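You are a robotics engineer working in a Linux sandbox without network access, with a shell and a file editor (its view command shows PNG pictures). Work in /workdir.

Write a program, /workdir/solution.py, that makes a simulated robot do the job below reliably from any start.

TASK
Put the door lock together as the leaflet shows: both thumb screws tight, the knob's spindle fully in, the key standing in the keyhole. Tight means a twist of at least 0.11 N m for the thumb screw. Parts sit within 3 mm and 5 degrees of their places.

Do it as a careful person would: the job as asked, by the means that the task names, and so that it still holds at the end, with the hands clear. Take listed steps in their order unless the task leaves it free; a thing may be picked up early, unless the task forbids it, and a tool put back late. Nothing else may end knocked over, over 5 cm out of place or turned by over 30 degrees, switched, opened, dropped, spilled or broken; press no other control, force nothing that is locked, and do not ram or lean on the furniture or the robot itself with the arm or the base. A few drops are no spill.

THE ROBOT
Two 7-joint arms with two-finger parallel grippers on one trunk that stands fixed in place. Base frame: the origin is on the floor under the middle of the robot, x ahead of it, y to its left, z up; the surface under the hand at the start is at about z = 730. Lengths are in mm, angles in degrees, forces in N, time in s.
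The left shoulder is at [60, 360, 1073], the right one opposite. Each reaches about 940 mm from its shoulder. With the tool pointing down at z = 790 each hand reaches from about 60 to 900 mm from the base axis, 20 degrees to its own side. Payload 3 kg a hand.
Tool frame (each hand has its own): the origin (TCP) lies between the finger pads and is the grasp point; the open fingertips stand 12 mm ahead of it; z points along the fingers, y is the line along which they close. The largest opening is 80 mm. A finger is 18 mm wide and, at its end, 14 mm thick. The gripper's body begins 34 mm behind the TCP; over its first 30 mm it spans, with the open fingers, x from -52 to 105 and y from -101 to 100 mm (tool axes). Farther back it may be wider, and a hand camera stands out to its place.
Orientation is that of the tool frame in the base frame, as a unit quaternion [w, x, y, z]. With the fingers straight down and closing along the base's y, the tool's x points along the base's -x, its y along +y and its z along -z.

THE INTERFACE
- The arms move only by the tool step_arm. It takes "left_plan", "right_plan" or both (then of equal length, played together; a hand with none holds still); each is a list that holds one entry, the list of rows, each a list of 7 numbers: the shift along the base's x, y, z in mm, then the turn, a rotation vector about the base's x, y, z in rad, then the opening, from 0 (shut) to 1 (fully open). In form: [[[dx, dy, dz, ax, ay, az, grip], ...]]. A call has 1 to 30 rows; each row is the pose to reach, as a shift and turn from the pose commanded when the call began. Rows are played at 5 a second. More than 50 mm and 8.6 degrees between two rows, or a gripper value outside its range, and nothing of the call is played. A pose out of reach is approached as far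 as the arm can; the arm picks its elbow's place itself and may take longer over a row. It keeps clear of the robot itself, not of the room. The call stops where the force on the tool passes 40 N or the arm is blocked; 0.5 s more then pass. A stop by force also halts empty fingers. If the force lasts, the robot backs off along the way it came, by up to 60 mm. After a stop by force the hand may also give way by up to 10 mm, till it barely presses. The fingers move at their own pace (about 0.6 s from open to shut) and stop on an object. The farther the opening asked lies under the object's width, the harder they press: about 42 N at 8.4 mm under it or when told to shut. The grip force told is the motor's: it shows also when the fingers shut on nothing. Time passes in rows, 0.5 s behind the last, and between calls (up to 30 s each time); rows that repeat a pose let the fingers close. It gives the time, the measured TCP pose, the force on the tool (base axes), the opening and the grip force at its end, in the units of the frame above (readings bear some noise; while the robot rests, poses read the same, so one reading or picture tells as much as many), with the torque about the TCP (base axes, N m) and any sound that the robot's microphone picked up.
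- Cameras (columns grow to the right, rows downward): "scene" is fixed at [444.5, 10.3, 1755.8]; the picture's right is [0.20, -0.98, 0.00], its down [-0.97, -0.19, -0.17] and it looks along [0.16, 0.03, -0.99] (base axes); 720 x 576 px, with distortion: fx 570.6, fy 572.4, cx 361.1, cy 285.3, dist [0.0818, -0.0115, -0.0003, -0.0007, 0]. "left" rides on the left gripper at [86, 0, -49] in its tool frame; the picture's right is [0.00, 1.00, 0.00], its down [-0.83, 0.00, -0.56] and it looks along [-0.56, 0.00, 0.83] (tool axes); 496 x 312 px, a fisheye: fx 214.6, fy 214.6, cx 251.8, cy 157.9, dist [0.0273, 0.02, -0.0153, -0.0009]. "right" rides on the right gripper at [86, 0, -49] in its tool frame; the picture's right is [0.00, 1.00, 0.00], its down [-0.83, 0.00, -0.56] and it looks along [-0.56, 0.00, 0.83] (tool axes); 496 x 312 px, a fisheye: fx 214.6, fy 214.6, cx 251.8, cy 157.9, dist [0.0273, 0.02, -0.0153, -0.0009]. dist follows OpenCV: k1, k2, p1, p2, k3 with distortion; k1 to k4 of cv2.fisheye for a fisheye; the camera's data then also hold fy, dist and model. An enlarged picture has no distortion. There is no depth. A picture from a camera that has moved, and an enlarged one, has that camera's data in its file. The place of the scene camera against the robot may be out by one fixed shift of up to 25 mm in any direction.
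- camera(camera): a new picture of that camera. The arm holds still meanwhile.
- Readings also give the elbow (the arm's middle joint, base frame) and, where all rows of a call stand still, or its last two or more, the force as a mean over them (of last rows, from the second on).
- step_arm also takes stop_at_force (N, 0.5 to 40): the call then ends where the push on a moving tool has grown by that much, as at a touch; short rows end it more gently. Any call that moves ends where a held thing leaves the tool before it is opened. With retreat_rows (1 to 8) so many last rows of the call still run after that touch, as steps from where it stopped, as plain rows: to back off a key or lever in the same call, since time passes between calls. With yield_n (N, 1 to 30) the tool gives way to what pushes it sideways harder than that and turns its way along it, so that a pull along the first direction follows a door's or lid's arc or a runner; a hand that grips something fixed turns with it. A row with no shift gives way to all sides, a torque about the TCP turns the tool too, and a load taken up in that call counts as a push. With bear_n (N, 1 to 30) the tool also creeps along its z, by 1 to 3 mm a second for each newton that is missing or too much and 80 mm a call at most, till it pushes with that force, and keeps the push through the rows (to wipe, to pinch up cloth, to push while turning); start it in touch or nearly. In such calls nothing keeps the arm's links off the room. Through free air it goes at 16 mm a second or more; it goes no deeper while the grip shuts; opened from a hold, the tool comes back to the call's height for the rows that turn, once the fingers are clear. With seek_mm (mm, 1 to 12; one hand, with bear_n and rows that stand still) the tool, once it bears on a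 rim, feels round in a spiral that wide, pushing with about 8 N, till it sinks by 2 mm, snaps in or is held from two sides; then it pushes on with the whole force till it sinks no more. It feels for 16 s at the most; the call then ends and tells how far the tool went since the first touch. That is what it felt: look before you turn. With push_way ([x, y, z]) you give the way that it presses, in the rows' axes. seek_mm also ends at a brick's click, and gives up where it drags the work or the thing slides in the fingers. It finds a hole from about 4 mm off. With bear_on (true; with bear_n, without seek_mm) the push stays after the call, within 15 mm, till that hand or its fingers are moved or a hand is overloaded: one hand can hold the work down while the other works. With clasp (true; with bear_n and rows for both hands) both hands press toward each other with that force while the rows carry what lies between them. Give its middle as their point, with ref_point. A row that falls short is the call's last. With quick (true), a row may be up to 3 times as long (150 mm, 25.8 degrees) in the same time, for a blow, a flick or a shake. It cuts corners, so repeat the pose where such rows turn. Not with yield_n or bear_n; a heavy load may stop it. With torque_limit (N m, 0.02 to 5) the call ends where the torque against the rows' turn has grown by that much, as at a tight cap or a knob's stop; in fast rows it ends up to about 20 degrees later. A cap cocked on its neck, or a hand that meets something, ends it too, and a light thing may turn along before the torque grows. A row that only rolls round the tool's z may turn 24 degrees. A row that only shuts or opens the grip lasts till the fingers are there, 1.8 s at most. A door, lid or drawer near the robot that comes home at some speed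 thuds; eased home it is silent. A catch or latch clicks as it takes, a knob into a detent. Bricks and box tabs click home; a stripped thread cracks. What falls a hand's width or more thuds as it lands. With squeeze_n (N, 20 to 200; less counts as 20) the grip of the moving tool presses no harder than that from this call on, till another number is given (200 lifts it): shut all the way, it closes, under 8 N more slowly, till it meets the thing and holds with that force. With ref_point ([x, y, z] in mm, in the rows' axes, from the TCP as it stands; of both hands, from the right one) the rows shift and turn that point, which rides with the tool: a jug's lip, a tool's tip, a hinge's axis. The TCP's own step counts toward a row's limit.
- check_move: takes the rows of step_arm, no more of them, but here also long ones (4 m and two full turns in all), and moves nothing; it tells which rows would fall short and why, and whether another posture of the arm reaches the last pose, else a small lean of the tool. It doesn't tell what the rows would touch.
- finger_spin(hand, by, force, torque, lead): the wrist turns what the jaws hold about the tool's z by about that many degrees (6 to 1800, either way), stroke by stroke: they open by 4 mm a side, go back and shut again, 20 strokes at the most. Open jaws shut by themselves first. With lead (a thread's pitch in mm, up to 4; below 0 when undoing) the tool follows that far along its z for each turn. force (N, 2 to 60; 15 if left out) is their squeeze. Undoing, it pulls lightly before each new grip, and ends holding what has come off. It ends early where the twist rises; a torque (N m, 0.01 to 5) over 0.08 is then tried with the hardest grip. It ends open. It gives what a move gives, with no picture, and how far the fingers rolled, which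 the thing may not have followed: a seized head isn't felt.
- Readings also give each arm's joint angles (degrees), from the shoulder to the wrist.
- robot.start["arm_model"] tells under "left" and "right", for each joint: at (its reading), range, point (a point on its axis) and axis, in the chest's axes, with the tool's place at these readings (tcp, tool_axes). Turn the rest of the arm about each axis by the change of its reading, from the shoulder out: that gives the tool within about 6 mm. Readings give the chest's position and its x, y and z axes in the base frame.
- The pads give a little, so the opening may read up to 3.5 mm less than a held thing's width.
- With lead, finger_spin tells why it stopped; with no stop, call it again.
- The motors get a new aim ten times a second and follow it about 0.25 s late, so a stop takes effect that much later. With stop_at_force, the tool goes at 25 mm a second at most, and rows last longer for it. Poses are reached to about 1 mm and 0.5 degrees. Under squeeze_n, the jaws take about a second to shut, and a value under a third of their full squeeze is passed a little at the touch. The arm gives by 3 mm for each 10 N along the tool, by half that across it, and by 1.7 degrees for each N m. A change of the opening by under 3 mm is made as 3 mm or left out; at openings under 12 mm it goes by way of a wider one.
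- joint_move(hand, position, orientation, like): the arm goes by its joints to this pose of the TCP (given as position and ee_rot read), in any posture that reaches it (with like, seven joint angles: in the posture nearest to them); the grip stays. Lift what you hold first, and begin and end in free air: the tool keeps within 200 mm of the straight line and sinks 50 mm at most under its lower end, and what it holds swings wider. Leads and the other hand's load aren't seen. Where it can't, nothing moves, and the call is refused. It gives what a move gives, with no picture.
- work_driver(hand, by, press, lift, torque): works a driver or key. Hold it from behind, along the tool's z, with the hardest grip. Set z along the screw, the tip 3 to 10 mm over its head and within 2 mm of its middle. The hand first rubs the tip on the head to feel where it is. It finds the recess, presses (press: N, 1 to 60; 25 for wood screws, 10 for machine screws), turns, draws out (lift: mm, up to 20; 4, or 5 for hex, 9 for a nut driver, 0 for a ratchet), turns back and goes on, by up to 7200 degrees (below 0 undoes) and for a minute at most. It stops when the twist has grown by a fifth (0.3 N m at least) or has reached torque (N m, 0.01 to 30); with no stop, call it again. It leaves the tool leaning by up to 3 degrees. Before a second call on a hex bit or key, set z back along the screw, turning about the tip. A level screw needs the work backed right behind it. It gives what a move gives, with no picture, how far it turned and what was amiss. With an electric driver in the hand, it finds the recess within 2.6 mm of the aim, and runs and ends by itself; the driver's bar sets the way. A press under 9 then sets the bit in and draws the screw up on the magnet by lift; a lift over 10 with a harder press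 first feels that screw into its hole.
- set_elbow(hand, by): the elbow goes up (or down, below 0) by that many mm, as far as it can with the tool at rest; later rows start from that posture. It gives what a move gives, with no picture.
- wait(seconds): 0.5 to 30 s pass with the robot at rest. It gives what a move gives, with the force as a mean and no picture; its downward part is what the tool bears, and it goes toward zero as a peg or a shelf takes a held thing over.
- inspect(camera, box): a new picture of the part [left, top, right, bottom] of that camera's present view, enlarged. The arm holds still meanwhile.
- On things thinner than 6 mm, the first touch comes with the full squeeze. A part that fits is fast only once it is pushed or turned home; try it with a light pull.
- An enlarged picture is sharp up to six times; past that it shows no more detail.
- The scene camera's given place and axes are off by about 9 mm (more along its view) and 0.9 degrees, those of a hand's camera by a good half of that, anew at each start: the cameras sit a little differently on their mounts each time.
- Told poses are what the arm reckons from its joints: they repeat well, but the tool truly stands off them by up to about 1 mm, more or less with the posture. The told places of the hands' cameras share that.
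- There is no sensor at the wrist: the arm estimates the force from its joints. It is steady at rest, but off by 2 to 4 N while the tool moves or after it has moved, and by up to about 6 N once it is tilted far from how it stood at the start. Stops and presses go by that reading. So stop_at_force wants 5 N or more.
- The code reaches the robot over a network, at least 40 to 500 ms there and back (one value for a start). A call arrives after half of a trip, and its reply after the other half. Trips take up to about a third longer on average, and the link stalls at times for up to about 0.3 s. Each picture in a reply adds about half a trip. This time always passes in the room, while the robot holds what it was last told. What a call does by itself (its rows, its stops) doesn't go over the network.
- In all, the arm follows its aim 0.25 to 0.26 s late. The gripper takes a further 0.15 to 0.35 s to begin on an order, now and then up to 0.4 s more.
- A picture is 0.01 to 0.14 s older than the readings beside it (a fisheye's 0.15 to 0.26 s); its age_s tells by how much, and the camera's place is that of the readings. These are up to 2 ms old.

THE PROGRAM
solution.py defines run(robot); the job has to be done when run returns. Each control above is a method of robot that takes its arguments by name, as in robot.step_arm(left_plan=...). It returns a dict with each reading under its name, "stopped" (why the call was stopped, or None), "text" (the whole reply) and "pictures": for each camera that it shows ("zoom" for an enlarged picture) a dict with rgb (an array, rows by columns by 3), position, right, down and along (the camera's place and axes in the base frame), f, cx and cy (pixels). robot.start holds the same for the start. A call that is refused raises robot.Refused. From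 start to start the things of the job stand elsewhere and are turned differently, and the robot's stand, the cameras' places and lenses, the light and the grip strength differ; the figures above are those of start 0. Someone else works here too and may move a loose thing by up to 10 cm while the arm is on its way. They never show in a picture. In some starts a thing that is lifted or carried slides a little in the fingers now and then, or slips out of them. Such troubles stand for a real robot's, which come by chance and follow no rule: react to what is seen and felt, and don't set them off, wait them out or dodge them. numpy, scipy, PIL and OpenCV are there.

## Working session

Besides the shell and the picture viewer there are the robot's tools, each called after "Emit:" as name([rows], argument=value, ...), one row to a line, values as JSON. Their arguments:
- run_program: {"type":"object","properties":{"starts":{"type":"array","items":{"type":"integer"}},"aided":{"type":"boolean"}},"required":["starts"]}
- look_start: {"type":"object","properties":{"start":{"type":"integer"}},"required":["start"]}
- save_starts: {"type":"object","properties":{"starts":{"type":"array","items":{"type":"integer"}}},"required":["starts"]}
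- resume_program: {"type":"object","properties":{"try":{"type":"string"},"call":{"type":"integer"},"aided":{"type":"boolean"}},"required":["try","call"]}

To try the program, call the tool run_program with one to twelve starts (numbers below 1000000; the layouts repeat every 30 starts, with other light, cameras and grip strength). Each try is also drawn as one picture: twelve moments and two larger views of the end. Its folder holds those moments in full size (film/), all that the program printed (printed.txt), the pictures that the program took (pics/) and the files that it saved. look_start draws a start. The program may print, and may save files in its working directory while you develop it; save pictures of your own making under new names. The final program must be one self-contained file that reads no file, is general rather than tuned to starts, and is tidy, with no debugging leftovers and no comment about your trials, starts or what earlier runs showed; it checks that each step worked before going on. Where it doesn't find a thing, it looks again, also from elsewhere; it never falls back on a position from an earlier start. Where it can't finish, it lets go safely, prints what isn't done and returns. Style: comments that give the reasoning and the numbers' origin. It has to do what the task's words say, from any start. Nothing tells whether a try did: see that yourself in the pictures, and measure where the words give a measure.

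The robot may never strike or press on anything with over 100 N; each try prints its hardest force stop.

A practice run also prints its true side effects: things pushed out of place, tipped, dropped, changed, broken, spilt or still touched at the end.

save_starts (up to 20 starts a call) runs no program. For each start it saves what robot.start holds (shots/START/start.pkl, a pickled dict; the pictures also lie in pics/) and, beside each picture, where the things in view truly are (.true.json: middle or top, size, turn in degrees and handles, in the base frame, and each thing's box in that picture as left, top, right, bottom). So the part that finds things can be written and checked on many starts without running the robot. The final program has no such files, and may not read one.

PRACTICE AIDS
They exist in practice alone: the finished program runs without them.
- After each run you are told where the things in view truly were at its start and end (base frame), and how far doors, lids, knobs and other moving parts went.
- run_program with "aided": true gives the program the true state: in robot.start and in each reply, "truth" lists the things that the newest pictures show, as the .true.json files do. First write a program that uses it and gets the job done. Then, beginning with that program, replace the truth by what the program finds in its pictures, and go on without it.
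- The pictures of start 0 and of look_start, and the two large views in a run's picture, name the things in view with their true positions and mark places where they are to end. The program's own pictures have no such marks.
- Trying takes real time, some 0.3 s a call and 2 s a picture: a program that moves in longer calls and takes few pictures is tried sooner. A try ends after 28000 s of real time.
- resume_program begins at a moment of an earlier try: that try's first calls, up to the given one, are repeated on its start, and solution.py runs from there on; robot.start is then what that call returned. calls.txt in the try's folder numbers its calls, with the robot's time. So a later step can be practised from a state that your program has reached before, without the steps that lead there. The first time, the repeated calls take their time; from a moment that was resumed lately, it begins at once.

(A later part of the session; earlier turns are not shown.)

```bash
cd /workdir && cat dev/p5_plan.py
```

```text
# ----------------------------------------------------------------------------
# Planning: where the hand has room, and how each part can be taken.
# ----------------------------------------------------------------------------


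class Grasp:
    """A tool pose in the part's frame, the width that it closes on, and how much it is disliked."""

    def __init__(self, T, width, cost=0.0):
        self.T, self.width, self.cost, self.leans = T, width, cost, tilt_of(T) < 175


# Leaning gains reach. Over a table, the plug limits it to about 42 degrees, the camera to 27 the other way.
LEANS = 0, 15, 30, 42, -15, -27


def pinches(spots, headings, leans=LEANS):
    """Grasps at spots (x, y, height of the fingertips, width, cost) for headings (degrees, cost)."""
    grasps = []
    for (x, y, tips, width, cost), (heading, extra), lean in itertools.product(spots, headings, leans):
        pad = hand_at((0, 0, 0), heading, lean) @ pose(z=-5)
        height = tips + TIP * math.cos(math.radians(lean)) + 9 * abs(math.sin(math.radians(lean)))
        grasps.append(Grasp(hand_at((x + pad[0, 3], y + pad[1, 3], height), heading, lean), width,
                            cost + extra + (lean != 0) * 3 + abs(lean) / 10))
    return grasps


class Kind:
    """A sort of thing. keys are the points that have to meet their places when it goes in,
    drops the heights over its seat at which it may be let go, turns the yaws that leave it the same.
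    axis is where the upright cylinder stands by which it is held: the pads' grooves pull that straight.
    spans are the stretches that can lie between the pads when it has fallen over: (from, to, width,
    the axis along which they close, or None for any way across). lies tells, for a thing that cannot
    stand on the table, which of its directions may point up there."""

    def __init__(self, name, shape, grasps=(), keys=((0, 0, 0),), drops=(0,), turns=(0,), axis=None, spans=(), lies=None):
        self.name, self.shape, self.keys, self.drops, self.turns = name, shape, np.array(keys, float), drops, turns
        self.axis, self.spans, self.lies = axis, spans, lies
        self.grasps = sorted(grasps, key=lambda grasp: grasp.cost)
        count = np.int32(np.linalg.norm(shape.edges[:, 1] - shape.edges[:, 0], axis=1) / 4) + 2
        skin = np.vstack([np.linspace(a, b, n) for (a, b), n in zip(shape.edges, count)])
        self.skin = skin[np.unique(np.rint(skin / 2), axis=0, return_index=True)[1]]

    def goes_in_by(self, grasp):
        if self.name == "knob":  # the camera has to see the spindle's end: past the dome, and not edge on
            eye = apply(grasp.T, MOUNT[:3, 3])
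            return 0.4 * eye[2] < norm(eye[:2]) < 2.2 * eye[2]
        return not (grasp.leans and self.axis)


ALONG = (0, 0), (180, 1)  # closing across a long part, best with the camera over its tail
ACROSS = (90, 0), (-90, 0)
AROUND = [(heading, 0) for heading in range(0, 360, 15)]
KINDS = {kind.name: kind for kind in [
    Kind("case", CASE, pinches([(x, y, 7, 2.8, abs(x) / 20) for x in (0, 20, -20) for y in (-53.6, 53.6)],
                               [(0, 0), (180, 0)]), keys=CASE.points[::40]),
    # In the case only the bolts' noses can be reached; their heads serve for setting them elsewhere.
    Kind("dead bolt", DEAD_BOLT, pinches([(58.5, 0, 2, 27.4, 0), (60, 0, 2, 27.4, 1), (27, 0, 4.5, 27.4, 2),
                                          (-15, 0, 1.2, 20, 9)], ALONG) + pinches([(41.1, 0, 4.5, 37.8, 6)], ACROSS),
         keys=[(-46, 0, 0), (46, 0, 0)],
         spans=[((23, 0, 7.4), (59, 0, 7.4), 27.4, 1), ((24, 0, 7.4), (58, 0, 7.4), 14.8, 2)]),
    Kind("lever", LEVER, pinches([(47, 0, -1.2, 21.8, 0), (52, 0, -1.2, 21.8, 1), (47, 0, 0.9, 21.8, 6)], ALONG),
         keys=[(0, 0, 0), (46, 0, 0)], drops=(0.5, 2.5), spans=[((37, 0, 1.4), (59, 0, 1.4), 21.8, 1)]),
    Kind("latch bolt", LATCH_BOLT, pinches([(34.5, 0, 1.5, 22, 0), (36, 0, 1.5, 22, 2), (4, 0, 2, 22, 2),
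                                            (-40, 7.1, 1.5, 7.6, 5)], ALONG), keys=[(-67, 7, 0), (22, 0, 0)],
         spans=[((1, 0, 6), (30, 0, 6), 22, 1), ((1, 0, 7.2), (24, 0, 7.2), 14.4, 2),
                ((-40, 7.1, 4.3), (-5, 7.1, 4.3), 7.6, 1), ((-40, 7.1, 4.3), (-5, 7.1, 4.3), 8.6, 2)]),
    Kind("follower", FOLLOWER, pinches([(0, 0, 5, 17.8, 0), (0, 0, 9.8, 17.8, 1), (0, 0, 12.3, 17.8, 2)], AROUND),
         keys=[(0, -3, 0), (0, 3, 0)], drops=(0, 1.5), axis=(0, 0), spans=[((0, 0, 0.5), (0, 0, 16.2), 17.8, None)]),
    # The coil has 16 facets, and twists till two face the pads. That shows best if a leg points at the camera
    # or away from it. On its pin, only its top turn stands over the levers.
    Kind("spring", SPRING, pinches([(0, 0, 5, 12.3, 0), (0, 0, 9.5, 12.3, 1), (0, 0, 12.2, 12.3, 4)],
                                   [(heading, abs(wrap(heading - 10, 180)) / 30) for heading in np.arange(0, 360, 22.5)]),
         keys=[(-4, 0, 0), (4, 0, 0)], drops=(0.5, 3, 4.5), axis=(0, 0), spans=[((0, 0, 1), (0, 0, 13), 12.3, None)]),
    # The rose is 39 mm from the cover's middle; closing along that line (at 67 degrees) bears the weight best.
    Kind("cover", COVER, pinches([(*HUB, 6.3, 25.2, 0)], [(67 + turn + off, off ** 2 / 100 + extra) for turn, extra in ((180, 0), (0, 1))
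                                                          for off in range(-40, 41, 10)]),
         keys=[(*at, 0) for at in (*BOSSES, PIVOT, SPRING_PIN)], axis=HUB),
    Kind("thumb screw", SCREW, pinches([(0, 0, 11, 16.1, 0)], AROUND, [0]), drops=(0, 1.5, 3), turns=range(0, 360, 30),
         axis=(0, 0), spans=[((0, 0, 11), (0, 0, 18.5), 16.1, None)], lies=np.c_[circle(0.87), np.full(20, 0.5)]),
    Kind("knob", KNOB, [Grasp(hand_at((0, 0, 57), heading, lean) @ pose(z=-3.3), 46.2, (lean != 0) * 3 + abs(lean) / 10)
                        for heading, _ in AROUND for lean in (0, 15, 30, 42, -15, -25, -32, -40)],
         keys=[(-2, 0, 0), (2, 0, 0)], turns=range(0, 360, 90), spans=[((0, 0, 53), (0, 0, 60), 46.2, None)]),
    Kind("key", KEY, pinches([(0, 0, 53, 4, 0)], ACROSS), keys=[(0, 0, 0), (0, -8, 5)], drops=(0, 2, 4, 8),
         spans=[((0, 0, 20), (0, 0, 40), 6, None), ((0, 0, 59), (0, 0, 66), 26.5, 1)], lies=[(1, 0, 0), (-1, 0, 0)]),
    Kind("lever holder", LEVER_HOLDER), Kind("cover holder", COVER_HOLDER), Kind("screw holder", SCREW_HOLDER),
    Kind("leaflet", LEAFLET), Kind("workplace", WORKPLACE), Kind("something", SOMETHING)]}
LOOSE = "dead bolt", "latch bolt", "follower", "spring", "cover", "knob"  # parts that may be set aside
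ROUND, ALL_TURNS = ("follower", "spring"), range(0, 360, 60)  # parts whose yaw only their arm or legs tell


class Thing:
    def __init__(self, name, T):
        self.name, self.kind, self.shape, self.T = name, KINDS[name], KINDS[name].shape, T
        self.seat = None  # its pose in the case's frame, once it is in
        self.cell = 0.5 if self.shape.radius < 100 else 2.0
        self.mapped, self.first, self.maps = None, None, {}

    @property
    def middle(self):
        return apply(self.T, self.shape.middle)

    @property
    def points(self):
        return apply(self.T, self.kind.skin)

    def depth(self, points, margin):
        """How far the points would have to rise to pass over this thing grown sideways by margin."""
        if self.mapped is not self.T and (self.mapped is None or gap(self.mapped, self.T, self.kind.skin) > 0.2):
            self.first, heights, _ = self.shape.relief(self.T, self.cell, border=22)
            self.mapped, self.maps = self.T, {0: heights}
        if margin not in self.maps:
            disc = cv2.getStructuringElement(cv2.MORPH_ELLIPSE, (2 * math.ceil(margin / self.cell) + 1,) * 2)
            self.maps[margin] = cv2.dilate(self.maps[0], disc)
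        heights = self.maps[margin]
        i, j = (np.rint(points[:, :2] / self.cell).astype(int) - self.first).T
        over = (i >= 0) & (j >= 0) & (i < heights.shape[1]) & (j < heights.shape[0])
        return (heights[j[over], i[over]] - points[over, 2]).max(initial=-1e3)


class Move:
    """One arm takes a thing by a grasp, opened to opening, and lets go of it at goal (drop mm above it)."""

    def __init__(self, cost, arm, grasp, opening, goal=None, drop=0):
        self.cost, self.arm, self.grasp, self.opening, self.goal, self.drop = cost, arm, grasp, opening, goal, drop


class Bench:
    """The table and what is known to be on it."""

    def __init__(self, arms, table):
        self.arms, self.table, self.things = arms, table, []
        self.outline = None  # of the table top
        self.reserved = None  # room in which nothing is to be set down
        self.unrest, self.dice = 0, np.random.default_rng(1)

    def whim(self):
        """A random cost, so that a way which has failed twice is not chosen again and again."""
        return self.unrest * self.dice.random()

    def all(self, name):
        return [thing for thing in self.things if thing.name == name]

    def near(self, points, within, skip=()):
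        low, high = points[:, :2].min(0), points[:, :2].max(0)
        return [thing for thing in self.things if thing not in skip and
                norm(thing.middle[:2] - np.clip(thing.middle[:2], low, high)) < thing.shape.radius + within]

    def depth(self, points, margin, skip=()):
        """How far the points would have to rise to clear the table and, by margin, all things but skip."""
        return max([self.table - points[:, 2].min()] +
                   [thing.depth(points, margin) for thing in self.near(points, margin, skip)])

    def inset(self, points):
        """How far the points lie inside the table's edge."""
        hull = cv2.convexHull(np.float32(points[:, :2]))[:, 0]
        return min(cv2.pointPolygonTest(self.outline, (float(x), float(y)), True) for x, y in hull)

    def room(self, T, width, skip, gaps):
        """(cost, opening) for a hand that comes straight down to T around skip, or None if there is no room.
        gaps are the spaces beside each pad to try; tight ones go with small margins and cost more."""
        if tilt_of(T) < 94:
            return None
        body = apply(T, HAND_POINTS)
        for cost, side, margin in zip((0, 1.5, 4), gaps, (4, 2, 1)):
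            if (self.depth(apply(T, finger_points(width + 2 * side)), margin, skip) < -0.75
                    and self.depth(body, 2 + 3 * margin, skip) < -1 - margin):
                return cost, width + 2 * side
        return None

    @staticmethod
    def strain(arm, T):
        """The cost of working near the end of the reach (infinite beyond it)."""
        spare = min(arm.spare(T), arm.spare(raised(T, 40)))
        return max(0.0, 15 - spare) / 2 if spare > 1 else math.inf

    def usable(self, thing):
        """The grasps whose fingers meet the thing, as it lies, at the meant faces only."""
        return [grasp for grasp in thing.kind.grasps if tilt_of(thing.T @ grasp.T) >= 130 and thing.depth(
            apply(thing.T @ grasp.T, np.r_[finger_points(grasp.width + 2.6), HAND_POINTS]), 0) < 0]

    def improvised(self, thing):
        """Grasps for a thing that lies anyhow: from above around one of its spans, as deep as the fingers get."""
        grasps, axes = [], thing.T[:3, :3]
        for a, b, width, across in thing.kind.spans:
            span, length = apply(thing.T, np.linspace(a, b, 20)), norm(np.subtract(b, a))
            level = np.cross(axes[:, 2], [0, 0, 1])
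            lines = ([axes[:, across]] if across else [level / norm(level)] if norm(level) > 0.3
                     else circle(1, n=12)[:6] @ axes[:, :2].T)
            lines = [sign * line for line in lines for sign in (1, -1) if abs(line[2]) < 0.4]
            for (x, y, z), lean, shift in itertools.product(lines, LEANS, range(-12, 13, 4)):
                T = (pose(*span.mean(0), math.degrees(math.atan2(-x, y)), 0, math.degrees(math.asin(z)))
                     @ pose(shift, pitch=180 + lean) @ pose(z=-3))
                fingers, body = apply(T, np.r_[finger_points(width + 2.6), finger_points(width + 4)]), apply(T, HAND_POINTS)
                T = raised(T, max(0, thing.depth(np.r_[fingers, body], 0) + 0.3,
                                  self.depth(fingers, 1, [thing]) + 0.8, self.depth(body, 5, [thing]) + 2.1))
                local = apply(inv(T), span)
                held = length * np.mean((np.abs(local[:, 0]) < 9) & (np.abs(local[:, 2] - 3.2) < 9.3))
                if held > 3.5:
                    grasps.append(Grasp(inv(thing.T) @ T, width, 4 + abs(lean) / 20 + 8 * max(0, 1 - held / min(length, 12))))
        return grasps

    def takes(self, thing):
        """Ways to take a thing where it lies, the best first."""
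        moves = []
        for grasps in (self.usable, self.improvised):
            for grasp in grasps(thing):
                strains = [self.strain(arm, thing.T @ grasp.T) for arm in self.arms]
                room = min(strains) < math.inf and self.room(thing.T @ grasp.T, grasp.width, [thing], (4.5, 3, 2))
                if room:
                    moves += [Move(grasp.cost + room[0] + strain + self.whim(), arm, grasp, room[1])
                              for arm, strain in zip(self.arms, strains) if strain < math.inf]
            if moves and tilt_of(thing.T) < 8:
                break
        return sorted(moves, key=lambda move: move.cost)

    def release(self, arm, thing, grasp, goal, drops, gone=()):
        """(cost, drop) of letting go of thing at goal, or None."""
        options = []
        for drop in drops:
            T = raised(goal, drop) @ grasp.T
            strain = self.strain(arm, T)
            room = strain < math.inf and self.room(T, grasp.width, [thing, *gone], (1.5, 1.2, 1))
            if room:
                options.append((strain + room[0] + 0.6 * drop, drop))
        return min(options, default=None)

    def cheapest(self, thing, takes, goals, drops, gone=()):
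        """The best Move that ends at one of the goals, or None."""
        best = None
        for take in takes:
            for goal in goals:
                if best and take.cost >= best.cost:
                    return best
                release = self.release(take.arm, thing, take.grasp, goal, drops, gone)
                if release and (not best or take.cost + release[0] < best.cost):
                    best = Move(take.cost + release[0], take.arm, take.grasp, take.opening, goal, release[1])
        return best

    def free_places(self, thing, rest, around):
        """Poses of thing, lying as rest says, with 12 mm of bare table about it; those near around first."""
        lying = pose(*-apply(rest, thing.shape.middle)[:2]) @ rest
        low, high = self.outline.reshape(-1, 2).min(0), self.outline.reshape(-1, 2).max(0)
        spots = np.mgrid[low[0]:high[0]:30, low[1]:high[1]:30].reshape(2, -1).T
        for x, y in spots[np.argsort(np.linalg.norm(spots - around[:2], axis=1))]:
            centre = np.array([[x, y, self.table + 1]])
            if self.inset(centre) > 25 and self.depth(centre, 20, [thing]) < 0 and min(
                    norm((centre[0] - arm.shoulder)[:2]) for arm in self.arms) < 830:
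                for yaw in range(0, 360, 45):
                    T = pose(x, y, self.table, yaw) @ lying
                    points = apply(raised(T, 1), thing.kind.skin)
                    shadow = points * [1, 1, 0] + [0, 0, self.table + 1]
                    if (self.inset(points) > 15 and self.depth(shadow, 12, [thing]) < 0
                            and not self.covers(thing, T) and not (self.reserved and self.reserved.depth(shadow, 0) > 0)):
                        yield T

    def covers(self, thing, T, others=None):
        """Whether the outline of thing at T goes around the middle of another."""
        hull = cv2.convexHull(np.float32(apply(T, thing.kind.skin)[:, :2]))
        return any(cv2.pointPolygonTest(hull, tuple(map(float, other.middle[:2])), False) > 0
                   for other in others or self.things if other is not thing)

    def detour(self, thing, takes, around, onward=lambda T: 0, rest=np.eye(4)):
        """The best Move to a free place on the table. onward(T) tells the cost of going on from there."""
        best, found = None, 0
        for T in itertools.islice(self.free_places(thing, rest, around), 400):
            later = onward(T) + norm(T[:2, 3] - around[:2]) / 100 + self.whim()
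            if later < (best.cost if best else math.inf):
                move = self.cheapest(thing, takes[:16], [T], (0.5, 2.5))
                if move and (not best or move.cost + later < best.cost):
                    best, move.cost = move, move.cost + later
            found += best is not None
            if found > 40:
                break
        return best

    def clearing(self, thing):
        """A spot near by that has free table all around it and lies well within an arm's reach."""
        spots = np.mgrid[500:900:20, -500:500:20].reshape(2, -1).T
        free = cdist(spots, np.vstack([other.points[::3, :2] for other in self.things if other is not thing])).min(1)
        free = np.minimum(free, [1.5 * self.inset(spot[None]) for spot in spots])
        far = cdist(spots, [arm.shoulder[:2] for arm in self.arms]).min(1)
        cost = np.maximum(130 - free, 0) + np.maximum(far - 620, 0) / 2 + np.linalg.norm(spots - thing.middle[:2], axis=1) / 15
        return spots[cost.argmin()]

    def righting(self, thing, takes, ups=None):
        """The Move that turns a thing as far toward its proper lie (one of ups pointing up) as the hand's room
        over the table allows. Let go there, it tips the rest of the way, or into a lie that is nearer to it."""
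        ups = next(np.array(given) for given in (ups, thing.kind.lies, [(0, 0, 1)]) if given is not None)
        lean, roll = np.radians(np.mgrid[-60:85:3, -60:61:4].reshape(2, -1))
        skyward = np.c_[np.sin(lean) * np.cos(roll), np.sin(roll), -np.cos(lean) * np.cos(roll)]  # in the tool frame
        body, options = (HAND_POINTS @ skyward.T).min(0), []
        for take in takes:
            lowest = (apply(inv(take.grasp.T), thing.shape.points) @ skyward.T).min(0)
            fingers = (finger_points(take.grasp.width + 3)[::2] @ skyward.T).min(0)
            own = skyward @ take.grasp.T[:3, :3].T
            miss = np.degrees(np.arccos(np.clip((own @ ups.T).max(1), -1, 1))) + 4 * skyward[:, 2]
            miss[(fingers < lowest) | (body < lowest + 3) | (skyward[:, 2] > -0.1)] = np.inf
            options.append((miss.min() + take.cost, take, own[miss.argmin()]))
        around = self.clearing(thing)
        moves = (self.detour(thing, [take], around, rest=thing.shape.resting(up))
                 for _, take, up in sorted(options, key=lambda option: option[0])[:6])
        return next((move for move in moves if move), None)

    def route(self, thing, seats):
        """(move, whether it ends at one of the seats): the way there, or else to a place for a better hold."""
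        kind, takes = thing.kind, self.takes(thing)
        if kind.lies is not None:
            direct = self.cheapest(thing, takes, seats, kind.drops)
            return direct or self.righting(thing, takes), bool(direct)
        grasps = [grasp for grasp in kind.grasps if kind.goes_in_by(grasp)]
        direct = self.cheapest(thing, [take for take in takes if kind.goes_in_by(take.grasp)], seats, kind.drops)
        if direct and direct.cost < 9:
            return direct, True
        endings = []
        for grasp, arm in itertools.product(grasps, self.arms):
            ending = len(endings) < 24 and self.cheapest(thing, [Move(grasp.cost, arm, grasp, 0)], seats, thing.kind.drops)
            endings += [ending] if ending else []
        endings.sort(key=lambda ending: ending.cost)

        def onward(T):
            least = math.inf
            for ending in endings:
                cost = ending.cost + self.strain(ending.arm, T @ ending.grasp.T)
                room = cost < least and self.room(T @ ending.grasp.T, ending.grasp.width, [thing], (4.5, 3, 2))
                least = min(least, cost + room[0]) if room else least
            return least

        if not endings or not takes:
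            return direct, True
        detour = tilt_of(thing.T) < 80 and self.detour(thing, takes, (thing.middle + seats[0][:3, 3]) / 2, onward)
        if direct and not (detour and detour.cost - takes[0].cost + 5 < direct.cost):
            return direct, True
        return detour or self.righting(thing, takes), False

    def workplace(self, case):
        """(pose, loose things in the way) for the case: in both arms' reach, with room for the hand about it."""
        floor = cloud(12, (-80, 104, -59, 66, 1), (-80, 104, -59, 66, 1.1))  # the case, and fingers at the noses
        grips = np.array([(*at, 30) for at in (*BOSSES, HUB, KEYHOLE, (87, -13), (87, 34))])
        others = [thing for thing in self.things if thing is not case and thing.seat is None]
        # The palm passes 48 mm over the table and reaches 116 mm from the TCP.
        tall = [(thing, thing.points[thing.points[:, 2] > self.table + 48][::3, :2]) for thing in others]
        places = [case.T] + [pose(x, y, self.table, yaw) for x in range(540, 740, 12)
                             for y in range(-180, 181, 15) for yaw in range(0, 360, 30)]
        ranked = []
        for T in places:
            spare = min(798 - np.linalg.norm(apply(T, grips)[:, :2] - arm.shoulder[:2], axis=1).max() for arm in self.arms)
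            if spare > 0:
                ranked.append((max(0, 30 - spare) / 3 + (T is not case.T) * (4 + norm(T[:2, 3] - case.T[:2, 3]) / 100), T))
        best, takes = (math.inf, None, []), self.takes(case)[:10]
        for cost, T in sorted(ranked, key=lambda entry: entry[0]):
            if cost >= best[0]:
                break
            cost += max(0, 20 - self.inset(apply(T, floor[:, :] * [0.95, 0.9, 1]))) ** 2 / 20
            apart = {thing: cdist(apply(T, grips)[:, :2], top).min(1) for thing, top in tall if len(top)}
            cramped = {thing: max(0, 135 - d.min()) / 4 if d[:2].min() > 112 else math.inf for thing, d in apart.items()}
            cost += sum(value for thing, value in cramped.items() if thing.name != "knob")
            if cost < best[0]:
                blocking = [thing for thing in self.near(apply(T, floor), 10, [case])
                            if thing in others and thing.depth(apply(T, floor), 8) > 0]
                blocking += [thing for thing, value in cramped.items() if thing.name == "knob" and value > 3]
                cost += sum(8 if thing.name in LOOSE else math.inf for thing in set(blocking))
                if cost < best[0] and (T is case.T or self.cheapest(case, takes, [T], [0], blocking)):
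                    best = cost, T, list(dict.fromkeys(blocking))
        return best[1:]
```

```bash
cd /workdir && cat dev/p6_find.py
```

```text
# ----------------------------------------------------------------------------
# Getting about, and finding things on the table.
# ----------------------------------------------------------------------------

SURE = 0.42  # a fit with less support than this is not trusted
LEVEL = (2, 2, 0.7, 0.3, 0.3, 2)  # how far off a level thing may be where a chart puts it
ASKEW = (3, 3, 5, 6, 6, 2.5)  # and one that may lean on another
# The knob on its side rests on its dome and on the spindle's end.
KNOB_LYING = pose(z=23.1, pitch=70.5) @ pose(z=-57)
# How each thing usually lies: (pose over the table, how far off that may be).
USUAL = {"lever": [(pose(z=20), LEVEL)], "thumb screw": [(pose(z=27), LEVEL)], "key": [(pose(z=6), LEVEL)],
         "cover": [(pose(z=12), ASKEW), (pose(), LEVEL)], "knob": [(pose(), LEVEL), (KNOB_LYING, ASKEW)]}
# The holders' places for their parts.
SLOTS = {"screw holder": [("thumb screw", pose(-75, 0, 27)), ("thumb screw", pose(-30, 0, 27)), ("key", pose(15, 0, 6))],
         "lever holder": [("lever", pose(x, -30.3, 20, 90)) for x in (-55, 0, 55)]}
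AREA = 480, 1000, -680, 680  # the part of the room that the hands reach


def tumbled(kind):
    """The ways in which a fallen thing comes to rest: low, on a face of its hull that lies under its middle."""
    hull, middle, downs = ConvexHull(kind.shape.points), kind.skin.mean(0), [np.array([0, 0, -1])]
    depths = -(hull.equations @ np.r_[middle, 1])
    for k in np.argsort(depths):
        down = hull.equations[k, :3]
        if depths[k] < 2.5 * depths.min() and (hull.equations @ np.r_[middle + depths[k] * down, 1]).max() < 0.3:
            if len(kind.turns) > 1:
                down = np.array([math.hypot(*down[:2]), 0, down[2]])
            if max(down @ other for other in downs) < 0.88:
                downs.append(down)
                yield kind.shape.resting(-down)


def fill(chart, points, margin, value):
    """Allows or forbids the chart's cells within margin of the points' hull."""
    mask = np.zeros(chart.allowed.shape, np.uint8)
    hull = cv2.convexHull(np.int32(np.rint((points[:, :2] - chart.origin) / chart.CELL)))
    cv2.fillConvexPoly(mask, hull, 1)
    if margin:
        cv2.polylines(mask, [hull], True, int(margin > 0), 2 * round(abs(margin) / chart.CELL))
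    chart.allowed[mask > 0] = value


def patches(chart, look, thinnest):
    """The outlines of the chart's patches of one look, without those under so many cells wide; the largest first."""
    mask = np.uint8(cv2.blur(np.float32(look), (5, 5)) > 70)
    mask = cv2.morphologyEx(cv2.morphologyEx(mask, cv2.MORPH_OPEN, np.ones((thinnest,) * 2)), cv2.MORPH_CLOSE, np.ones((3, 3)))
    lines = cv2.findContours(mask, cv2.RETR_EXTERNAL, cv2.CHAIN_APPROX_SIMPLE)[0]
    return sorted((np.float32(line * chart.CELL + chart.origin) for line in lines), key=cv2.contourArea, reverse=True)


def table_outline(chart):
    """The hull of the large patches of wood."""
    wood = patches(chart, chart.level(2)[-2], 9)
    return cv2.convexHull(np.vstack([line for line in wood if cv2.contourArea(line) > 0.3 * cv2.contourArea(wood[0])]))


def find_leaflet(chart, outline):
    """The leaflet stands at the back and faces the robot: its foot is the near side of the paper
    that reaches the far end of the table's outline. If there is none, it stands beyond that."""
    chart.allowed[:] = False
    fill(chart, np.r_[outline[:, 0], outline[:, 0] + (40, 0)], 0, True)
    far = outline[..., 0].max()
    paper = [line for line in patches(chart, chart.level(2)[-1] * chart.allowed, 2) if line[..., 0].max() > far - 30]
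    if not paper or cv2.contourArea(paper[0]) < 300:
        return pose(far, 0, chart.table)
    hull = cv2.approxPolyDP(cv2.convexHull(paper[0]), 3, True)[:, 0]
    corner, other = sorted(max(zip(hull, np.roll(hull, -1, 0)), key=lambda side: side[0][1] - side[1][1]), key=lambda end: end[0])
    run = (other - corner) / norm(other - corner)
    return pose(*(corner + 210 * run), chart.table, wrap(math.degrees(math.atan2(run[1], run[0])) - 90, 180))


def mounting_from(arm, pads, cases, table):
    """The camera's mounting, and the case's pose, that explain these (view, fit) pairs best.
    The fingers, whose place in the tool is known, fix its shift; the case, which has to
    stay where it is when seen from all sides, fixes its turn."""
    old, case = arm.mounting, cases[0][1].T if cases else np.eye(4)
    # No fit is taken for better than the arm's own reckoning: 0.15 mm between postures.
    sights = [(view, fit, frame, np.linalg.cholesky(np.linalg.inv(
        np.linalg.inv(fit.information + 1e-3 * np.eye(6)) + np.diag(np.repeat(floor, 3) ** 2))).T)
        for group, frame, floor in ((pads, MOUNT, (0.05, 0.03)), (cases, pose(*apply(case, CASE.middle)), (0.15, 0.05)))
        for view, fit in group]

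    def lying(x):
        return pose(*case[:2, 3], table) @ nudge(x[6:]) @ pose(yaw=yaw_of(case))

    def misfit(x):
        rows = [x / [4, 4, 7, 0.35, 0.35, 0.35, 50, 50, 2, 0.15, 0.15, 20]]
        for view, fit, frame, root in sights:
            seen = view.told @ old @ inv(view.told @ nudge(x[:6])) @ (np.eye(4) if frame is MOUNT else lying(x))
            rows.append(root @ twist(inv(frame) @ seen @ inv(fit.T) @ frame))
        return np.concatenate(rows)

    x = least_squares(misfit, np.r_[twist(old), np.zeros(6)], loss="soft_l1").x
    return nudge(x[:6]), lying(x)


class Motion:
    """Moves one hand at a time over what stands on the table."""

    def __init__(self, robot):
        self.robot = robot
        self.arms = [Arm(robot, "left"), Arm(robot, "right")]
        self.bench = Bench(self.arms, 730.0)

    def park(self, arm):
        """Out of the other arm's way and out of its pictures."""
        goal = hand_at((470, arm.side * 480, 1060), -arm.side * 60)
        if gap(arm.T, goal, FINGER_POINTS) > 10:
            self.travel(arm, goal)
            if arm.winding() > 60:
                arm.unwind()

    def use(self, arm):
        """Gives this arm the table to itself, in a posture that leaves its joints room."""
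        for other in self.arms:
            if other is not arm or arm.winding() > 150:
                self.park(other)

    def travel(self, arm, goal, opening=None):
        """Up, across and down to goal, 18 mm over what is known: that also clears any flat-lying part
        that has been moved. A load follows the ground at that height, so that it would not fall far."""
        points, way = arm.outline(), [arm.T, *arm.between(arm.T, goal, 15)]
        heights = np.array([T[2, 3] + self.bench.depth(apply(T, points), 20, [arm.load]) + 18 for T in way])
        arm.opening = opening or arm.opening
        if not arm.load:
            start, end = (arm.within_reach(raised(T, max(0, heights.max() - T[2, 3]))) for T in (arm.T, goal))
            return arm.reach(start, end, goal)
        heights[[0, -1]] = np.maximum(heights[[0, -1]], (arm.T[2, 3], goal[2, 3]))
        steps = np.arange(len(way))
        heights = (heights - 10 * np.abs(steps[:, None] - steps)).max(1)
        way = [arm.within_reach(raised(T, height - T[2, 3])) for T, height in zip(way, heights)]
        arm.follow(arm.line(way[0], step=30) + way[1:-1:2] + [way[-1], *arm.between(way[-1], goal, 30), goal])


class Sight(Motion):
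    """Finds out where things are."""

    def __init__(self, robot):
        super().__init__(robot)
        self.case = None

    def occluders(self, points, skip):
        return [(other.shape, other.T) for other in self.bench.near(points, 90, [skip])]

    def locate(self, thing, views, spread, tries=2):
        """Measures a thing anew; tells whether the views showed it."""
        others = self.occluders(thing.points, thing)
        fit = measure(thing.shape, thing.T, views, spread, others, tries=tries)
        if thing.name in ROUND:
            fit = best_yaw(thing.shape, fit, views, others)
        if fit.support > SURE:
            self.settle(thing, fit.T)
        return fit.support > SURE

    def lock(self):
        """What shows of the lock: the case, till the cover is on."""
        return next((cover for cover in self.bench.all("cover") if cover.seat is not None), self.case)

    def settle(self, thing, T):
        """Notes a thing's pose. What has been put together moves as one."""
        thing.T = T
        if thing is self.lock():
            self.case.T = T if thing is self.case else T @ inv(thing.seat)
            for part in self.bench.things:
                if part.seat is not None:
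                    part.T = self.case.T @ part.seat

    def stands(self, arm, point, headings, distance, oblique):
        """For each heading (from the way that the arm points) a free pose whose camera has the point before it."""
        azimuth = arm.roll(pose(*point) @ DOWN)[1]
        # (lean, where in the picture, how far): from straight above, then more and more from the side.
        ways = [(23, -0.2, 1), (34, 0, 1), (0, -0.2, 1), (0, 0.1, 1.15), (-18, 0.1, 1.3), (-25, 0.1, 1.7)]
        for heading in headings:
            for lean, row, far in ways[2:3] * oblique + ways:
                T = hand_at((0, 0, 0), azimuth + heading, lean)
                T = pose(*(point - apply(T @ MOUNT, far * distance * np.array([0, row, 1])))) @ T
                # 100 mm over the table is above the key, the tallest part.
                if (arm.spare(T) > 5 and T[2, 3] > self.bench.table + 100
                        and self.bench.depth(apply(T, arm.outline()), 25) < -15):
                    yield T
                    break

    def nearer_arm(self, point):
        return min(self.arms, key=lambda arm: norm(point - arm.shoulder))

    def close_views(self, points, count=1, distance=200, arm=None, widest=0.7, oblique=False):
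        """Pictures of these points from count sides."""
        middle = (points.min(0) + points.max(0)) / 2
        arm, views = arm or self.nearer_arm(middle), []
        self.use(arm)
        headings = -arm.side * np.array([0, 180, 90, -90, 135, 45])
        for T in itertools.islice(self.stands(arm, middle, headings, distance, oblique), count):
            self.travel(arm, T, OPEN)
            views += arm.look(points, widest)
        return views

    def survey(self, arm, x=650):
        """The arm's half of the table from two stands 400 mm above it, the camera looking straight down."""
        self.use(arm)
        views, T = [], hand_at((0, 0, 0), 180, 34.2)
        for y in (420, 140):
            self.travel(arm, pose(*(np.array([x, arm.side * y, self.bench.table + 400]) - apply(T, MOUNT[:3, 3]))) @ T, OPEN)
            views += [arm.window(np.array(middle), 0.33) for middle in itertools.product((-0.3, 0.3), (-0.5, 0.1))]
        arm.wood = np.median(np.vstack([colour(view.tone[::8, ::8]).reshape(-1, 3) for view in views]), 0)
        return views

    def see_fingers(self, arm):
        """A first calibration of the camera on the hand's own fingers; gives the views and their fits."""
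        self.travel(arm, hand_at((600, arm.side * 430, 1000), 0))
        shots = []
        for width in (20, 50, 80):
            arm.open_to(width)
            view = arm.own_view(arm.look(apply(arm.T, np.r_[finger_points(width + 8), [(15, 0, -36)]]), 2)[0])
            view.blockers = []
            solids = [placed(T, solid) for T in finger_poses(arm.width) for solid in FINGER]
            shots.append((view, Shape(grey=[*solids, PALM_SOLID])))
        for spread in ((3.5, 3.5, 7, 0.3, 0.3, 0.3), (1, 1, 1.5, 0.3, 0.3, 0.3)):
            pads = [(view, measure(shape, np.eye(4), [view], spread, frame=MOUNT)) for view, shape in shots]
            arm.mounting = mounting_from(arm, pads, [], 0)[0]
        return shots

    def calibrate(self, arm, shots):
        """Completes the camera's calibration on the case, seen from three sides."""
        views = self.close_views(self.case.points, 3, 215, arm)
        for spread in ((3, 3, 2, 0.5, 0.5, 1.5), (0.8, 0.8, 0.8, 0.4, 0.4, 0.5)):
            pads = [(view, measure(shape, np.eye(4), [view], (1, 1, 1.5, 0.3, 0.3, 0.3), frame=MOUNT)) for view, shape in shots]
            cases = [(view, measure(CASE, self.case.T, [view], spread, tries=3)) for view in views]
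            cases = [(view, fit) for view, fit in cases if fit.support > SURE]
            if not cases:
                return False
            arm.mounting, self.case.T = mounting_from(arm, pads, cases, self.bench.table)
        return len(cases) > 1

    def open_chart(self, views, area=AREA, skip=None):
        """A chart in which the table's free parts are allowed."""
        chart = Chart(views, self.bench.table, area)
        self.mask(chart, skip)
        return chart

    def mask(self, chart, skip=None, only=None):
        chart.allowed[:] = False
        fill(chart, self.bench.outline[:, 0], 4, True)
        for thing in self.bench.things:
            if thing is not skip and (only is None or thing.name in only):
                fill(chart, thing.points, 0, False)

    def sightings(self, chart, name, rests, count, thing=None):
        """(score, pose, spread) of the likeliest places of a thing, the best first. The score adds
        the match in the chart to the share of its edges that the pictures themselves show."""
        shape, found = KINDS[name].shape, []
        for rest, spread in rests:
            rolls = tilt_of(rest) < 5 and name in ("thumb screw", "knob")
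            for match, T in chart.candidates(shape, rest, count, 3 if spread is ASKEW else 1, (0, 1 if rolls else 360)):
                others = self.occluders(apply(T, shape.points), thing)
                fit = measure(shape, T, chart.views, spread, others)
                if spread is ASKEW:
                    fit = measure(shape, fit.T, chart.views, np.multiply(spread, 0.4), others)
                found.append((match + fit.support, fit.T, spread))
        return sorted(found, key=lambda entry: -entry[0])

    def confirm(self, name, sightings, thing=None, sides=1):
        """The pose of that sighting which a close look bears out best, or None."""
        shape, best = KINDS[name].shape, Fit(None, SURE + 0.12, None, 0)
        twins = [other for other in self.bench.all(name) if other is not thing]
        sightings = [entry for entry in sightings if entry[0] > 0.65 and all(
            norm(apply(entry[1], shape.middle) - other.middle) > 6 for other in twins)]
        for _, T, spread in sightings[:4]:
            if best.support < 0.68:
                points = apply(T, shape.points)
                views = self.close_views(np.r_[points - 12, points + 12], sides)
                others = self.occluders(points, thing)
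                fit = measure(shape, T, views, np.multiply(spread, 0.7), others, tries=3)
                if spread is ASKEW:
                    fit = measure(shape, fit.T, views, np.multiply(spread, 0.3), others)
                if name in ROUND:
                    fit = best_yaw(shape, fit, views, others, ALL_TURNS)
                best = max(best, fit, key=lambda entry: entry.support)
        return best.T

    def add(self, name, T):
        self.bench.things.append(Thing(name, T))
        return self.bench.things[-1]

    def find_holder(self, chart, name):
        """Wood on wood shows poorly, so a holder is told by the parts that it carries."""
        part, slots = SLOTS[name][0][0], [T for kind, T in SLOTS[name] if kind != "key"]
        shape, holder = KINDS[part].shape, KINDS[name].shape
        if part == "lever":
            guesses = [T @ inv(slot) for _, T, _ in self.sightings(chart, part, USUAL[part], 4)[:2] for slot in slots]
        else:
            guesses = [T @ pose(yaw=turn) for _, T, _ in self.sightings(chart, name, [(pose(), LEVEL)], 3) for turn in (0, 180)]
        scored = []
        for T in guesses:
            fit = measure(holder, T, chart.views, (2, 2, 0.3, 0.1, 0.1, 1), [(shape, T @ slot) for slot in slots])
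            fits = [measure(shape, fit.T @ slot, chart.views, LEVEL, [(holder, fit.T)]) for slot in slots]
            scored.append((fit.support + 2 * np.mean([f.support for f in fits]), fit.T, [f.T for f in fits]))
        _, T, poses = max(scored, key=lambda entry: entry[0])
        self.add(name, T)
        for (kind, slot), found in itertools.zip_longest(SLOTS[name], poses):
            self.add(kind, T @ slot if found is None else found)

    def find_cover_holder(self, chart):
        """It may lie mostly under the cover. What the cover hides then speaks neither for nor against a place."""
        cover = self.bench.all("cover")[0]
        chart.allowed[:] = False
        fill(chart, cover.points, 8, True)
        hidden = chart.allowed.copy()
        self.mask(chart)
        for maps in (chart.level(height) for height in range(2, 20, 4)):
            maps[:, hidden] = maps[:, chart.allowed].mean(1)[:, None]
        self.mask(chart, cover)
        # Only the holder can keep all of the cover off the table.
        if cover.points[:, 2].min() > self.bench.table + 12:
            chart.allowed[:] = False
            fill(chart, cover.middle[None], 60, True)
        fits = [measure(COVER_HOLDER, T, chart.views, LEVEL, self.occluders(apply(T, COVER_HOLDER.points), None))
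                for _, T in chart.candidates(COVER_HOLDER, pose(), 12)]
        self.add("cover holder", max(fits, key=lambda fit: (fit.support - 0.2) * math.sqrt(fit.count)).T)

    def find_case(self, views):
        chart = Chart(views, self.bench.table, AREA)
        self.bench.things, self.bench.outline = [], table_outline(chart)
        self.add("leaflet", find_leaflet(chart, self.bench.outline))
        # Till the cameras are calibrated, their pictures do not agree; so each is searched alone.
        found = [entry for arm in self.arms for entry in self.sightings(
            self.open_chart([view for view in views if view.arm is arm]), "case", [(pose(), LEVEL)], 2)]
        return [T for _, T, _ in sorted(found, key=lambda entry: -entry[0])]

    def find_parts(self, views):
        """All things but the case, the large and plain ones first, so that they are not taken for small ones."""
        chart = self.open_chart(views)
        self.add("cover", self.sightings(chart, "cover", USUAL["cover"], 3)[0][1])
        for name in SLOTS:
            self.mask(chart)
            self.find_holder(chart, name)
        for name in ("knob", "dead bolt", "latch bolt", "follower", "spring"):
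            # A bolt may lie half under the cover.
            self.mask(chart, self.bench.all("cover")[0] if "bolt" in name else None)
            T = self.confirm(name, self.sightings(chart, name, USUAL.get(name, [(pose(), LEVEL)]), 5))
            if T is not None:
                self.add(name, T)
        self.find_cover_holder(chart)

    def overview(self, point):
        """A chart's worth of pictures of the 170 mm around point, from two sides."""
        ring = np.c_[circle(170, *point[:2]), np.full(20, self.bench.table)]
        area = np.c_[np.mgrid[-3:4, -3:4].reshape(2, -1).T * 55 + point[:2], np.full(49, self.bench.table)]
        views = self.close_views(np.r_[ring, area], 2, 330, widest=0.36)
        return views, (point[0] - 180, point[0] + 180, point[1] - 180, point[1] + 180)

    def spots(self, chart, name, thing):
        """Poses at the few different places where the chart shows the thing best, in any lie and at any
        height up to the screw holder's. Places on the other parts, and far from the last one, come later."""
        kind, found, chosen = KINDS[name], [], []
        self.mask(chart, only=["leaflet"])
        rests = [pose(), *(tumbled(kind) if kind.spans else [])]
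        for rest, height in itertools.product(rests, (0, 9, 22, 36)):
            for match, T in chart.candidates(kind.shape, raised(rest, height), 4, 2):
                middle = apply(T, kind.shape.middle)
                taken = any(other.depth(middle[None] * [1, 1, 0], 5) > 0 for other in self.bench.things
                            if other is not thing and other.kind.grasps and other is not self.case and other.seat is None)
                found.append((match - 0.25 * taken - (norm(middle - thing.middle) / 1500 if thing else 0), middle, T))
        for _, middle, T in sorted(found, key=lambda entry: -entry[0]):
            if len(chosen) < 3 and all(norm((middle - other)[:2]) > 25 for other in chosen):
                chosen.append(middle)
                yield T

    def examine(self, name, T, thing):
        """The best fit of a thing that lies about at T, in whatever way, from three sides."""
        shape, bench = KINDS[name].shape, self.bench
        middle, extent = apply(T, shape.middle), shape.radius + 22
        around = np.array([(*(middle[:2] + offset), bench.table + z) for offset in circle(extent, n=8) for z in (0, 35)])
        views = self.close_views(around, 3, max(200, 2.2 * extent), oblique=True)
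        others = self.occluders(around, thing)
        twins = [other.middle for other in bench.all(name) if other is not thing]

        def merit(fit):
            points = apply(fit.T, KINDS[name].skin)
            if points[:, 2].min() < bench.table - 3 or any(norm(apply(fit.T, shape.middle) - twin) < 2 for twin in twins):
                return -1
            return fit.evidence * (1 if bench.depth(points, 3, [thing]) > -3 else 0.8)  # things do not hover

        if not views:
            return Fit(T, 0, None, 0)
        fits = [measure(shape, start, views, (2, 2, 2, 6, 6, 6), others)
                for start in [T, *(any_poses(shape, views, middle, bench.table, others, 24) if name != "case" else [])]]
        for keep, spread in ((10, (1.5, 1.5, 1.5, 5, 5, 5)), (5, (1, 1, 1, 3, 3, 3))):
            fits = [max(fit, measure(shape, fit.T, views, spread, others), key=merit) for fit in sorted(fits, key=merit)[-keep:]]
        if name in ROUND:
            fits += [best_yaw(shape, fit, views, others, ALL_TURNS) for fit in fits]
        best = max(fits, key=merit)
        return best if merit(best) > 0 else Fit(T, 0, None, 0)

    def search(self, name, thing=None):
        """Looks for a thing that was not found, or has been moved or dropped: at and near its last
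        place, then all over the table from other stands than at first. Gives its pose, or None."""
        def guesses(near):
            rests = near and self.bench.depth(thing.points, 1, [thing]) > -3
            if rests:
                yield thing.T
            views, area = self.overview(thing.middle) if near else (
                [view for arm in self.arms for view in self.survey(arm, 700)], AREA)
            yield from self.spots(Chart(views, self.bench.table, area), name, thing)
            if near and not rests:
                yield thing.T

        best = Fit(None, SURE + 0.08, None, 0)
        for near in (True, False) if thing else (False,):
            for T in guesses(near):
                fit = self.examine(name, T, thing)
                best = fit if fit.support > SURE + 0.08 and fit.evidence > best.evidence else best
                if best.support > 0.6:
                    break
            if best.T is not None:
                return best.T
        return None

    def find_again(self, thing):
        T = self.confirm(thing.name, [(1, thing.T, LEVEL)], thing, 2) if thing is self.lock() else None
        T = self.search(thing.name, thing) if T is None else T
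        if T is None:
            raise Stuck(f"the {thing.name} cannot be found")
        # An upright key stands in a keyhole, which hides the bit; and the bow is the same from both sides.
        if thing.name == "key" and tilt_of(T) < 15 and abs(wrap(yaw_of(T) - yaw_of(thing.T))) > 90:
            T = T @ pose(yaw=180)
        self.settle(thing, T)
```

```bash
cd /workdir && cat dev/p7_hands.py
```

```text
# ----------------------------------------------------------------------------
# Handling.
# ----------------------------------------------------------------------------


class Hands(Sight):
    """Takes things, puts them down and puts them into the lock."""

    subject = None  # the thing in work

    def check_hold(self, arm):
        """Measures how the load lies in the fingers. It can only slide and turn between the pads."""
        thing = arm.load
        if not arm.holds():
            raise Trouble(f"the {thing.name} has left the fingers")
        own = [arm.own_view(view) for view in arm.look(np.r_[thing.points - 3, thing.points + 3])]
        others = [(other.shape, inv(arm.T) @ other.T) for other in self.bench.near(thing.points, 5, [thing])
                  if other.depth(thing.points, 6) > 0]
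        near, far, frame = (0.5, 0.4, 0.5, 0.6, 1.2, 1.2), (3, 0.7, 3, 1.5, 7, 4), pose(z=6)
        fit = measure(thing.shape, arm.hold, own, near, others, frame, 1)
        slid = measure(thing.shape, arm.hold, own, far, others, frame, 3)
        if gap(slid.T, fit.T, thing.kind.skin) > 1:
            slid = measure(thing.shape, slid.T, own, near, others, frame, 1)
            fit = slid if slid.support > fit.support + 0.06 else fit
        if thing.name in ROUND:
            fit = best_yaw(thing.shape, fit, own, others)
        if fit.support < SURE:
            raise Trouble(f"the {thing.name} does not show in the fingers")
        arm.hold, thing.T = fit.T, arm.T @ fit.T

    def check_spindle(self, arm):
        """Measures how the held knob is turned. Its spindle would drag the follower round by any error, so the
        votes of all pictures since it was taken are added: they share the spindle, but not what lies behind it."""
        facing, votes = spindle_votes(arm.load.T, arm.look(apply(arm.load.T, [(0, 0, 0), (0, 0, 10)]))[0])
        arm.votes = arm.votes + votes
        arm.hold = arm.hold @ pose(yaw=wrap(facing + arm.votes.argmax() / 2, 90))
        arm.load.T = arm.T @ arm.hold

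    def check_lock(self, arm, spread):
        """Measures where the lock stands, if the load lets enough of it show."""
        lock = self.lock()
        fit = measure(lock.shape, lock.T, arm.look(lock.points, 0.55), spread, self.occluders(lock.points, lock))
        if fit.support > SURE:
            self.settle(lock, fit.T)
        elif fit.count > 150:
            raise Trouble("the lock is not where it was")

    def trim(self, arm, goal, keys):
        """The pose next to goal that puts keys (tool frame) best. The arm moves in whole
        millimetres and half degrees, so the choice is among those steps from where it stands."""
        turn = np.rint(2 * twist(goal @ inv(arm.T))[3:]) / 2
        options = []
        for yaw in (0, -0.5, 0.5):
            T = pose(*arm.T[:3, 3]) @ nudge(np.r_[0, 0, 0, turn + [0, 0, yaw]]) @ pose(*-arm.T[:3, 3]) @ arm.T
            T = pose(*np.rint((apply(goal, keys) - apply(T, keys)).mean(0))) @ T
            options.append((np.square(apply(goal, keys) - apply(T, keys))[:, :2].sum() + 0.04 * abs(yaw), T))
        return min(options, key=lambda option: option[0])[1]

    def reach_around(self, thing, move):
        """Looks at the thing from two heights on the way down, and brings the open fingers around it."""
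        arm, grasp, planned, self.subject = move.arm, move.grasp, thing.T, thing
        self.use(arm)
        low = max(28, thing.points[:, 2].max() + 8 + TIP - (thing.T @ grasp.T)[2, 3])
        tilt = 0.3 if tilt_of(thing.T) < 1.5 and thing.name != "cover" else 1.5
        views = []
        for height, spread in ((low + 85, (3, 3, 2.5 * tilt, tilt, tilt, 3)), (low, (1, 1, 1, tilt, tilt, 1.5))):
            self.travel(arm, arm.within_reach(raised(thing.T @ grasp.T, height)), min(OPEN, move.opening + 20))
            views += arm.look(np.r_[thing.points - 8, thing.points + 8])
            if not self.locate(thing, views, spread, 3) or gap(thing.T, planned, thing.kind.skin) > 7:
                raise Trouble(f"the {thing.name} is not where it was")
        goal = self.trim(arm, thing.T @ grasp.T, np.array([(0, -10, 8), (0, 10, 8)]))
        arm.opening = move.opening
        arm.play(arm.between(arm.T, raised(goal, low)) + [raised(goal, low)] * 3)
        if arm.lower(goal, 5) > 2:
            raise Trouble(f"the fingers met something on the way down to the {thing.name}")

    def take(self, thing, move):
        """Grips the thing, lifts it a little and sees how it lies in the fingers."""
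        arm, grasp = move.arm, move.grasp
        self.reach_around(thing, move)
        hold = inv(arm.T) @ thing.T
        arm.open_to(0)
        if not -4.5 < arm.width - grasp.width < 1.5 or arm.width < 0.2:
            raise Trouble(f"the fingers closed to {arm.width:.1f} mm, not on the {thing.name}")
        # Closing has centred it between the pads, and a round thing also in their grooves.
        x, y, _ = apply(hold @ grasp.T, [0, 0, 6])
        arm.grab(thing, pose(-x if thing.kind.axis and not grasp.leans else 0, -y) @ hold)
        thing.seat = None
        arm.reach(raised(arm.T, 14), step=4)
        arm.reach(raised(arm.T, max(0, self.bench.depth(thing.points, 2, [thing]) + 8)), step=6)
        self.check_hold(arm)

    def let_go(self, arm, width, side=1.5):
        arm.load = None
        arm.open_to(width + 2 * side)
        if tilt_of(arm.T) < 132:  # a hand that lies flat has the thing over its fingers
            arm.reach(arm.T @ pose(z=-28), step=6)
        self.rise(arm)

    def rise(self, arm):
        """Straight up, till the fingers are well over the thing in work."""
        arm.reach(raised(arm.T, np.clip(self.subject.points[:, 2].max() + 8 + TIP - arm.T[2, 3], 30, 60)), step=8)

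    def set_down(self, move):
        """Puts the load on the table at the move's goal. If it is to tip over there, sees how it has come to lie."""
        arm, thing, tips = move.arm, move.arm.load, tilt_of(move.goal) > 1
        if tips:  # here the hand's pose has to be as planned, not the thing's
            move.goal = move.goal @ move.grasp.T @ arm.hold
            move.goal = raised(move.goal, max(0, self.bench.table - apply(move.goal, thing.shape.points)[:, 2].min()))
        self.travel(arm, raised(move.goal, 20) @ inv(arm.hold))
        self.check_hold(arm)
        goal = raised(move.goal, move.drop) @ inv(arm.hold)
        arm.reach(raised(goal, 18))
        if arm.lower(goal, 3) > 3.5 and arm.holds():
            self.add("something", pose(*apply(move.goal, thing.shape.middle)[:2], self.bench.table))
            raise Trouble(f"something lies where the {thing.name} was to go")
        self.settle(thing, move.goal)
        self.let_go(arm, move.grasp.width, 3)
        if tips:
            self.find_again(thing)

    def insert(self, move, seat):
        """Lowers the load into its seat (a pose in the case's frame), still holding it. Where it lands
        on a rim, it feels for the way in. Failing that, it is lifted and tried again, then a little to each side."""
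        arm, thing = move.arm, move.arm.load

        def tool(height, aside=(0, 0)):
            return raised(self.case.T @ pose(*aside) @ seat, height) @ inv(arm.hold)

        def check(spread, free=True):
            self.check_hold(arm)
            if free and thing.name == "knob":
                self.check_spindle(arm)
            self.check_lock(arm, spread)

        clear = max(0, self.bench.depth(apply(self.case.T @ seat, thing.kind.skin), 4, [thing])) + 4
        self.travel(arm, arm.within_reach(tool(clear + 15)))
        check((2, 2, 1, 0.15, 0.15, 1))
        for aside in ((0, 0), (0, 0), *circle(0.7, n=4)):
            arm.reach(tool(clear), step=15)
            check((0.4, 0.4, 0.4, 0.1, 0.1, 0.3))
            held = Grasp(inv(arm.hold), move.grasp.width)
            if gap(held.T, move.grasp.T, FINGER_POINTS) > 1.5:
                release = self.bench.release(arm, thing, held, self.case.T @ seat, thing.kind.drops)
                if not release:
                    raise Trouble(f"the {thing.name} has slid too far in the fingers")
                move.drop = release[1]
            goal = self.trim(arm, tool(move.drop, aside), apply(arm.hold, thing.kind.keys))
            arm.go(raised(goal, round(arm.T[2, 3] - goal[2, 3])))
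            landed = arm.lower(goal, 2) > 2
            if landed:  # pictures and arm together can miss by more than the 0.7 mm of play; this may drag the case a little
                arm.play([arm.T] * 2, bear_n=7, seek_mm=2, push_way=[0, 0, -1])
            check((3, 3, 0.4, 0.1, 0.1, 1.5) if landed else (0.6, 0.6, 0.4, 0.1, 0.1, 0.5), free=False)
            over = apply(inv(self.case.T) @ thing.T, thing.kind.keys) - apply(seat, thing.kind.keys)
            if over[:, 2].max() < max(move.drop + 1.3, 2.5):  # whatever a part can land on is 3 mm high or more
                return
            arm.reach(raised(arm.T, max(0, clear - over[:, 2].min())), step=4)
        raise Trouble(f"the {thing.name} does not go in")
```

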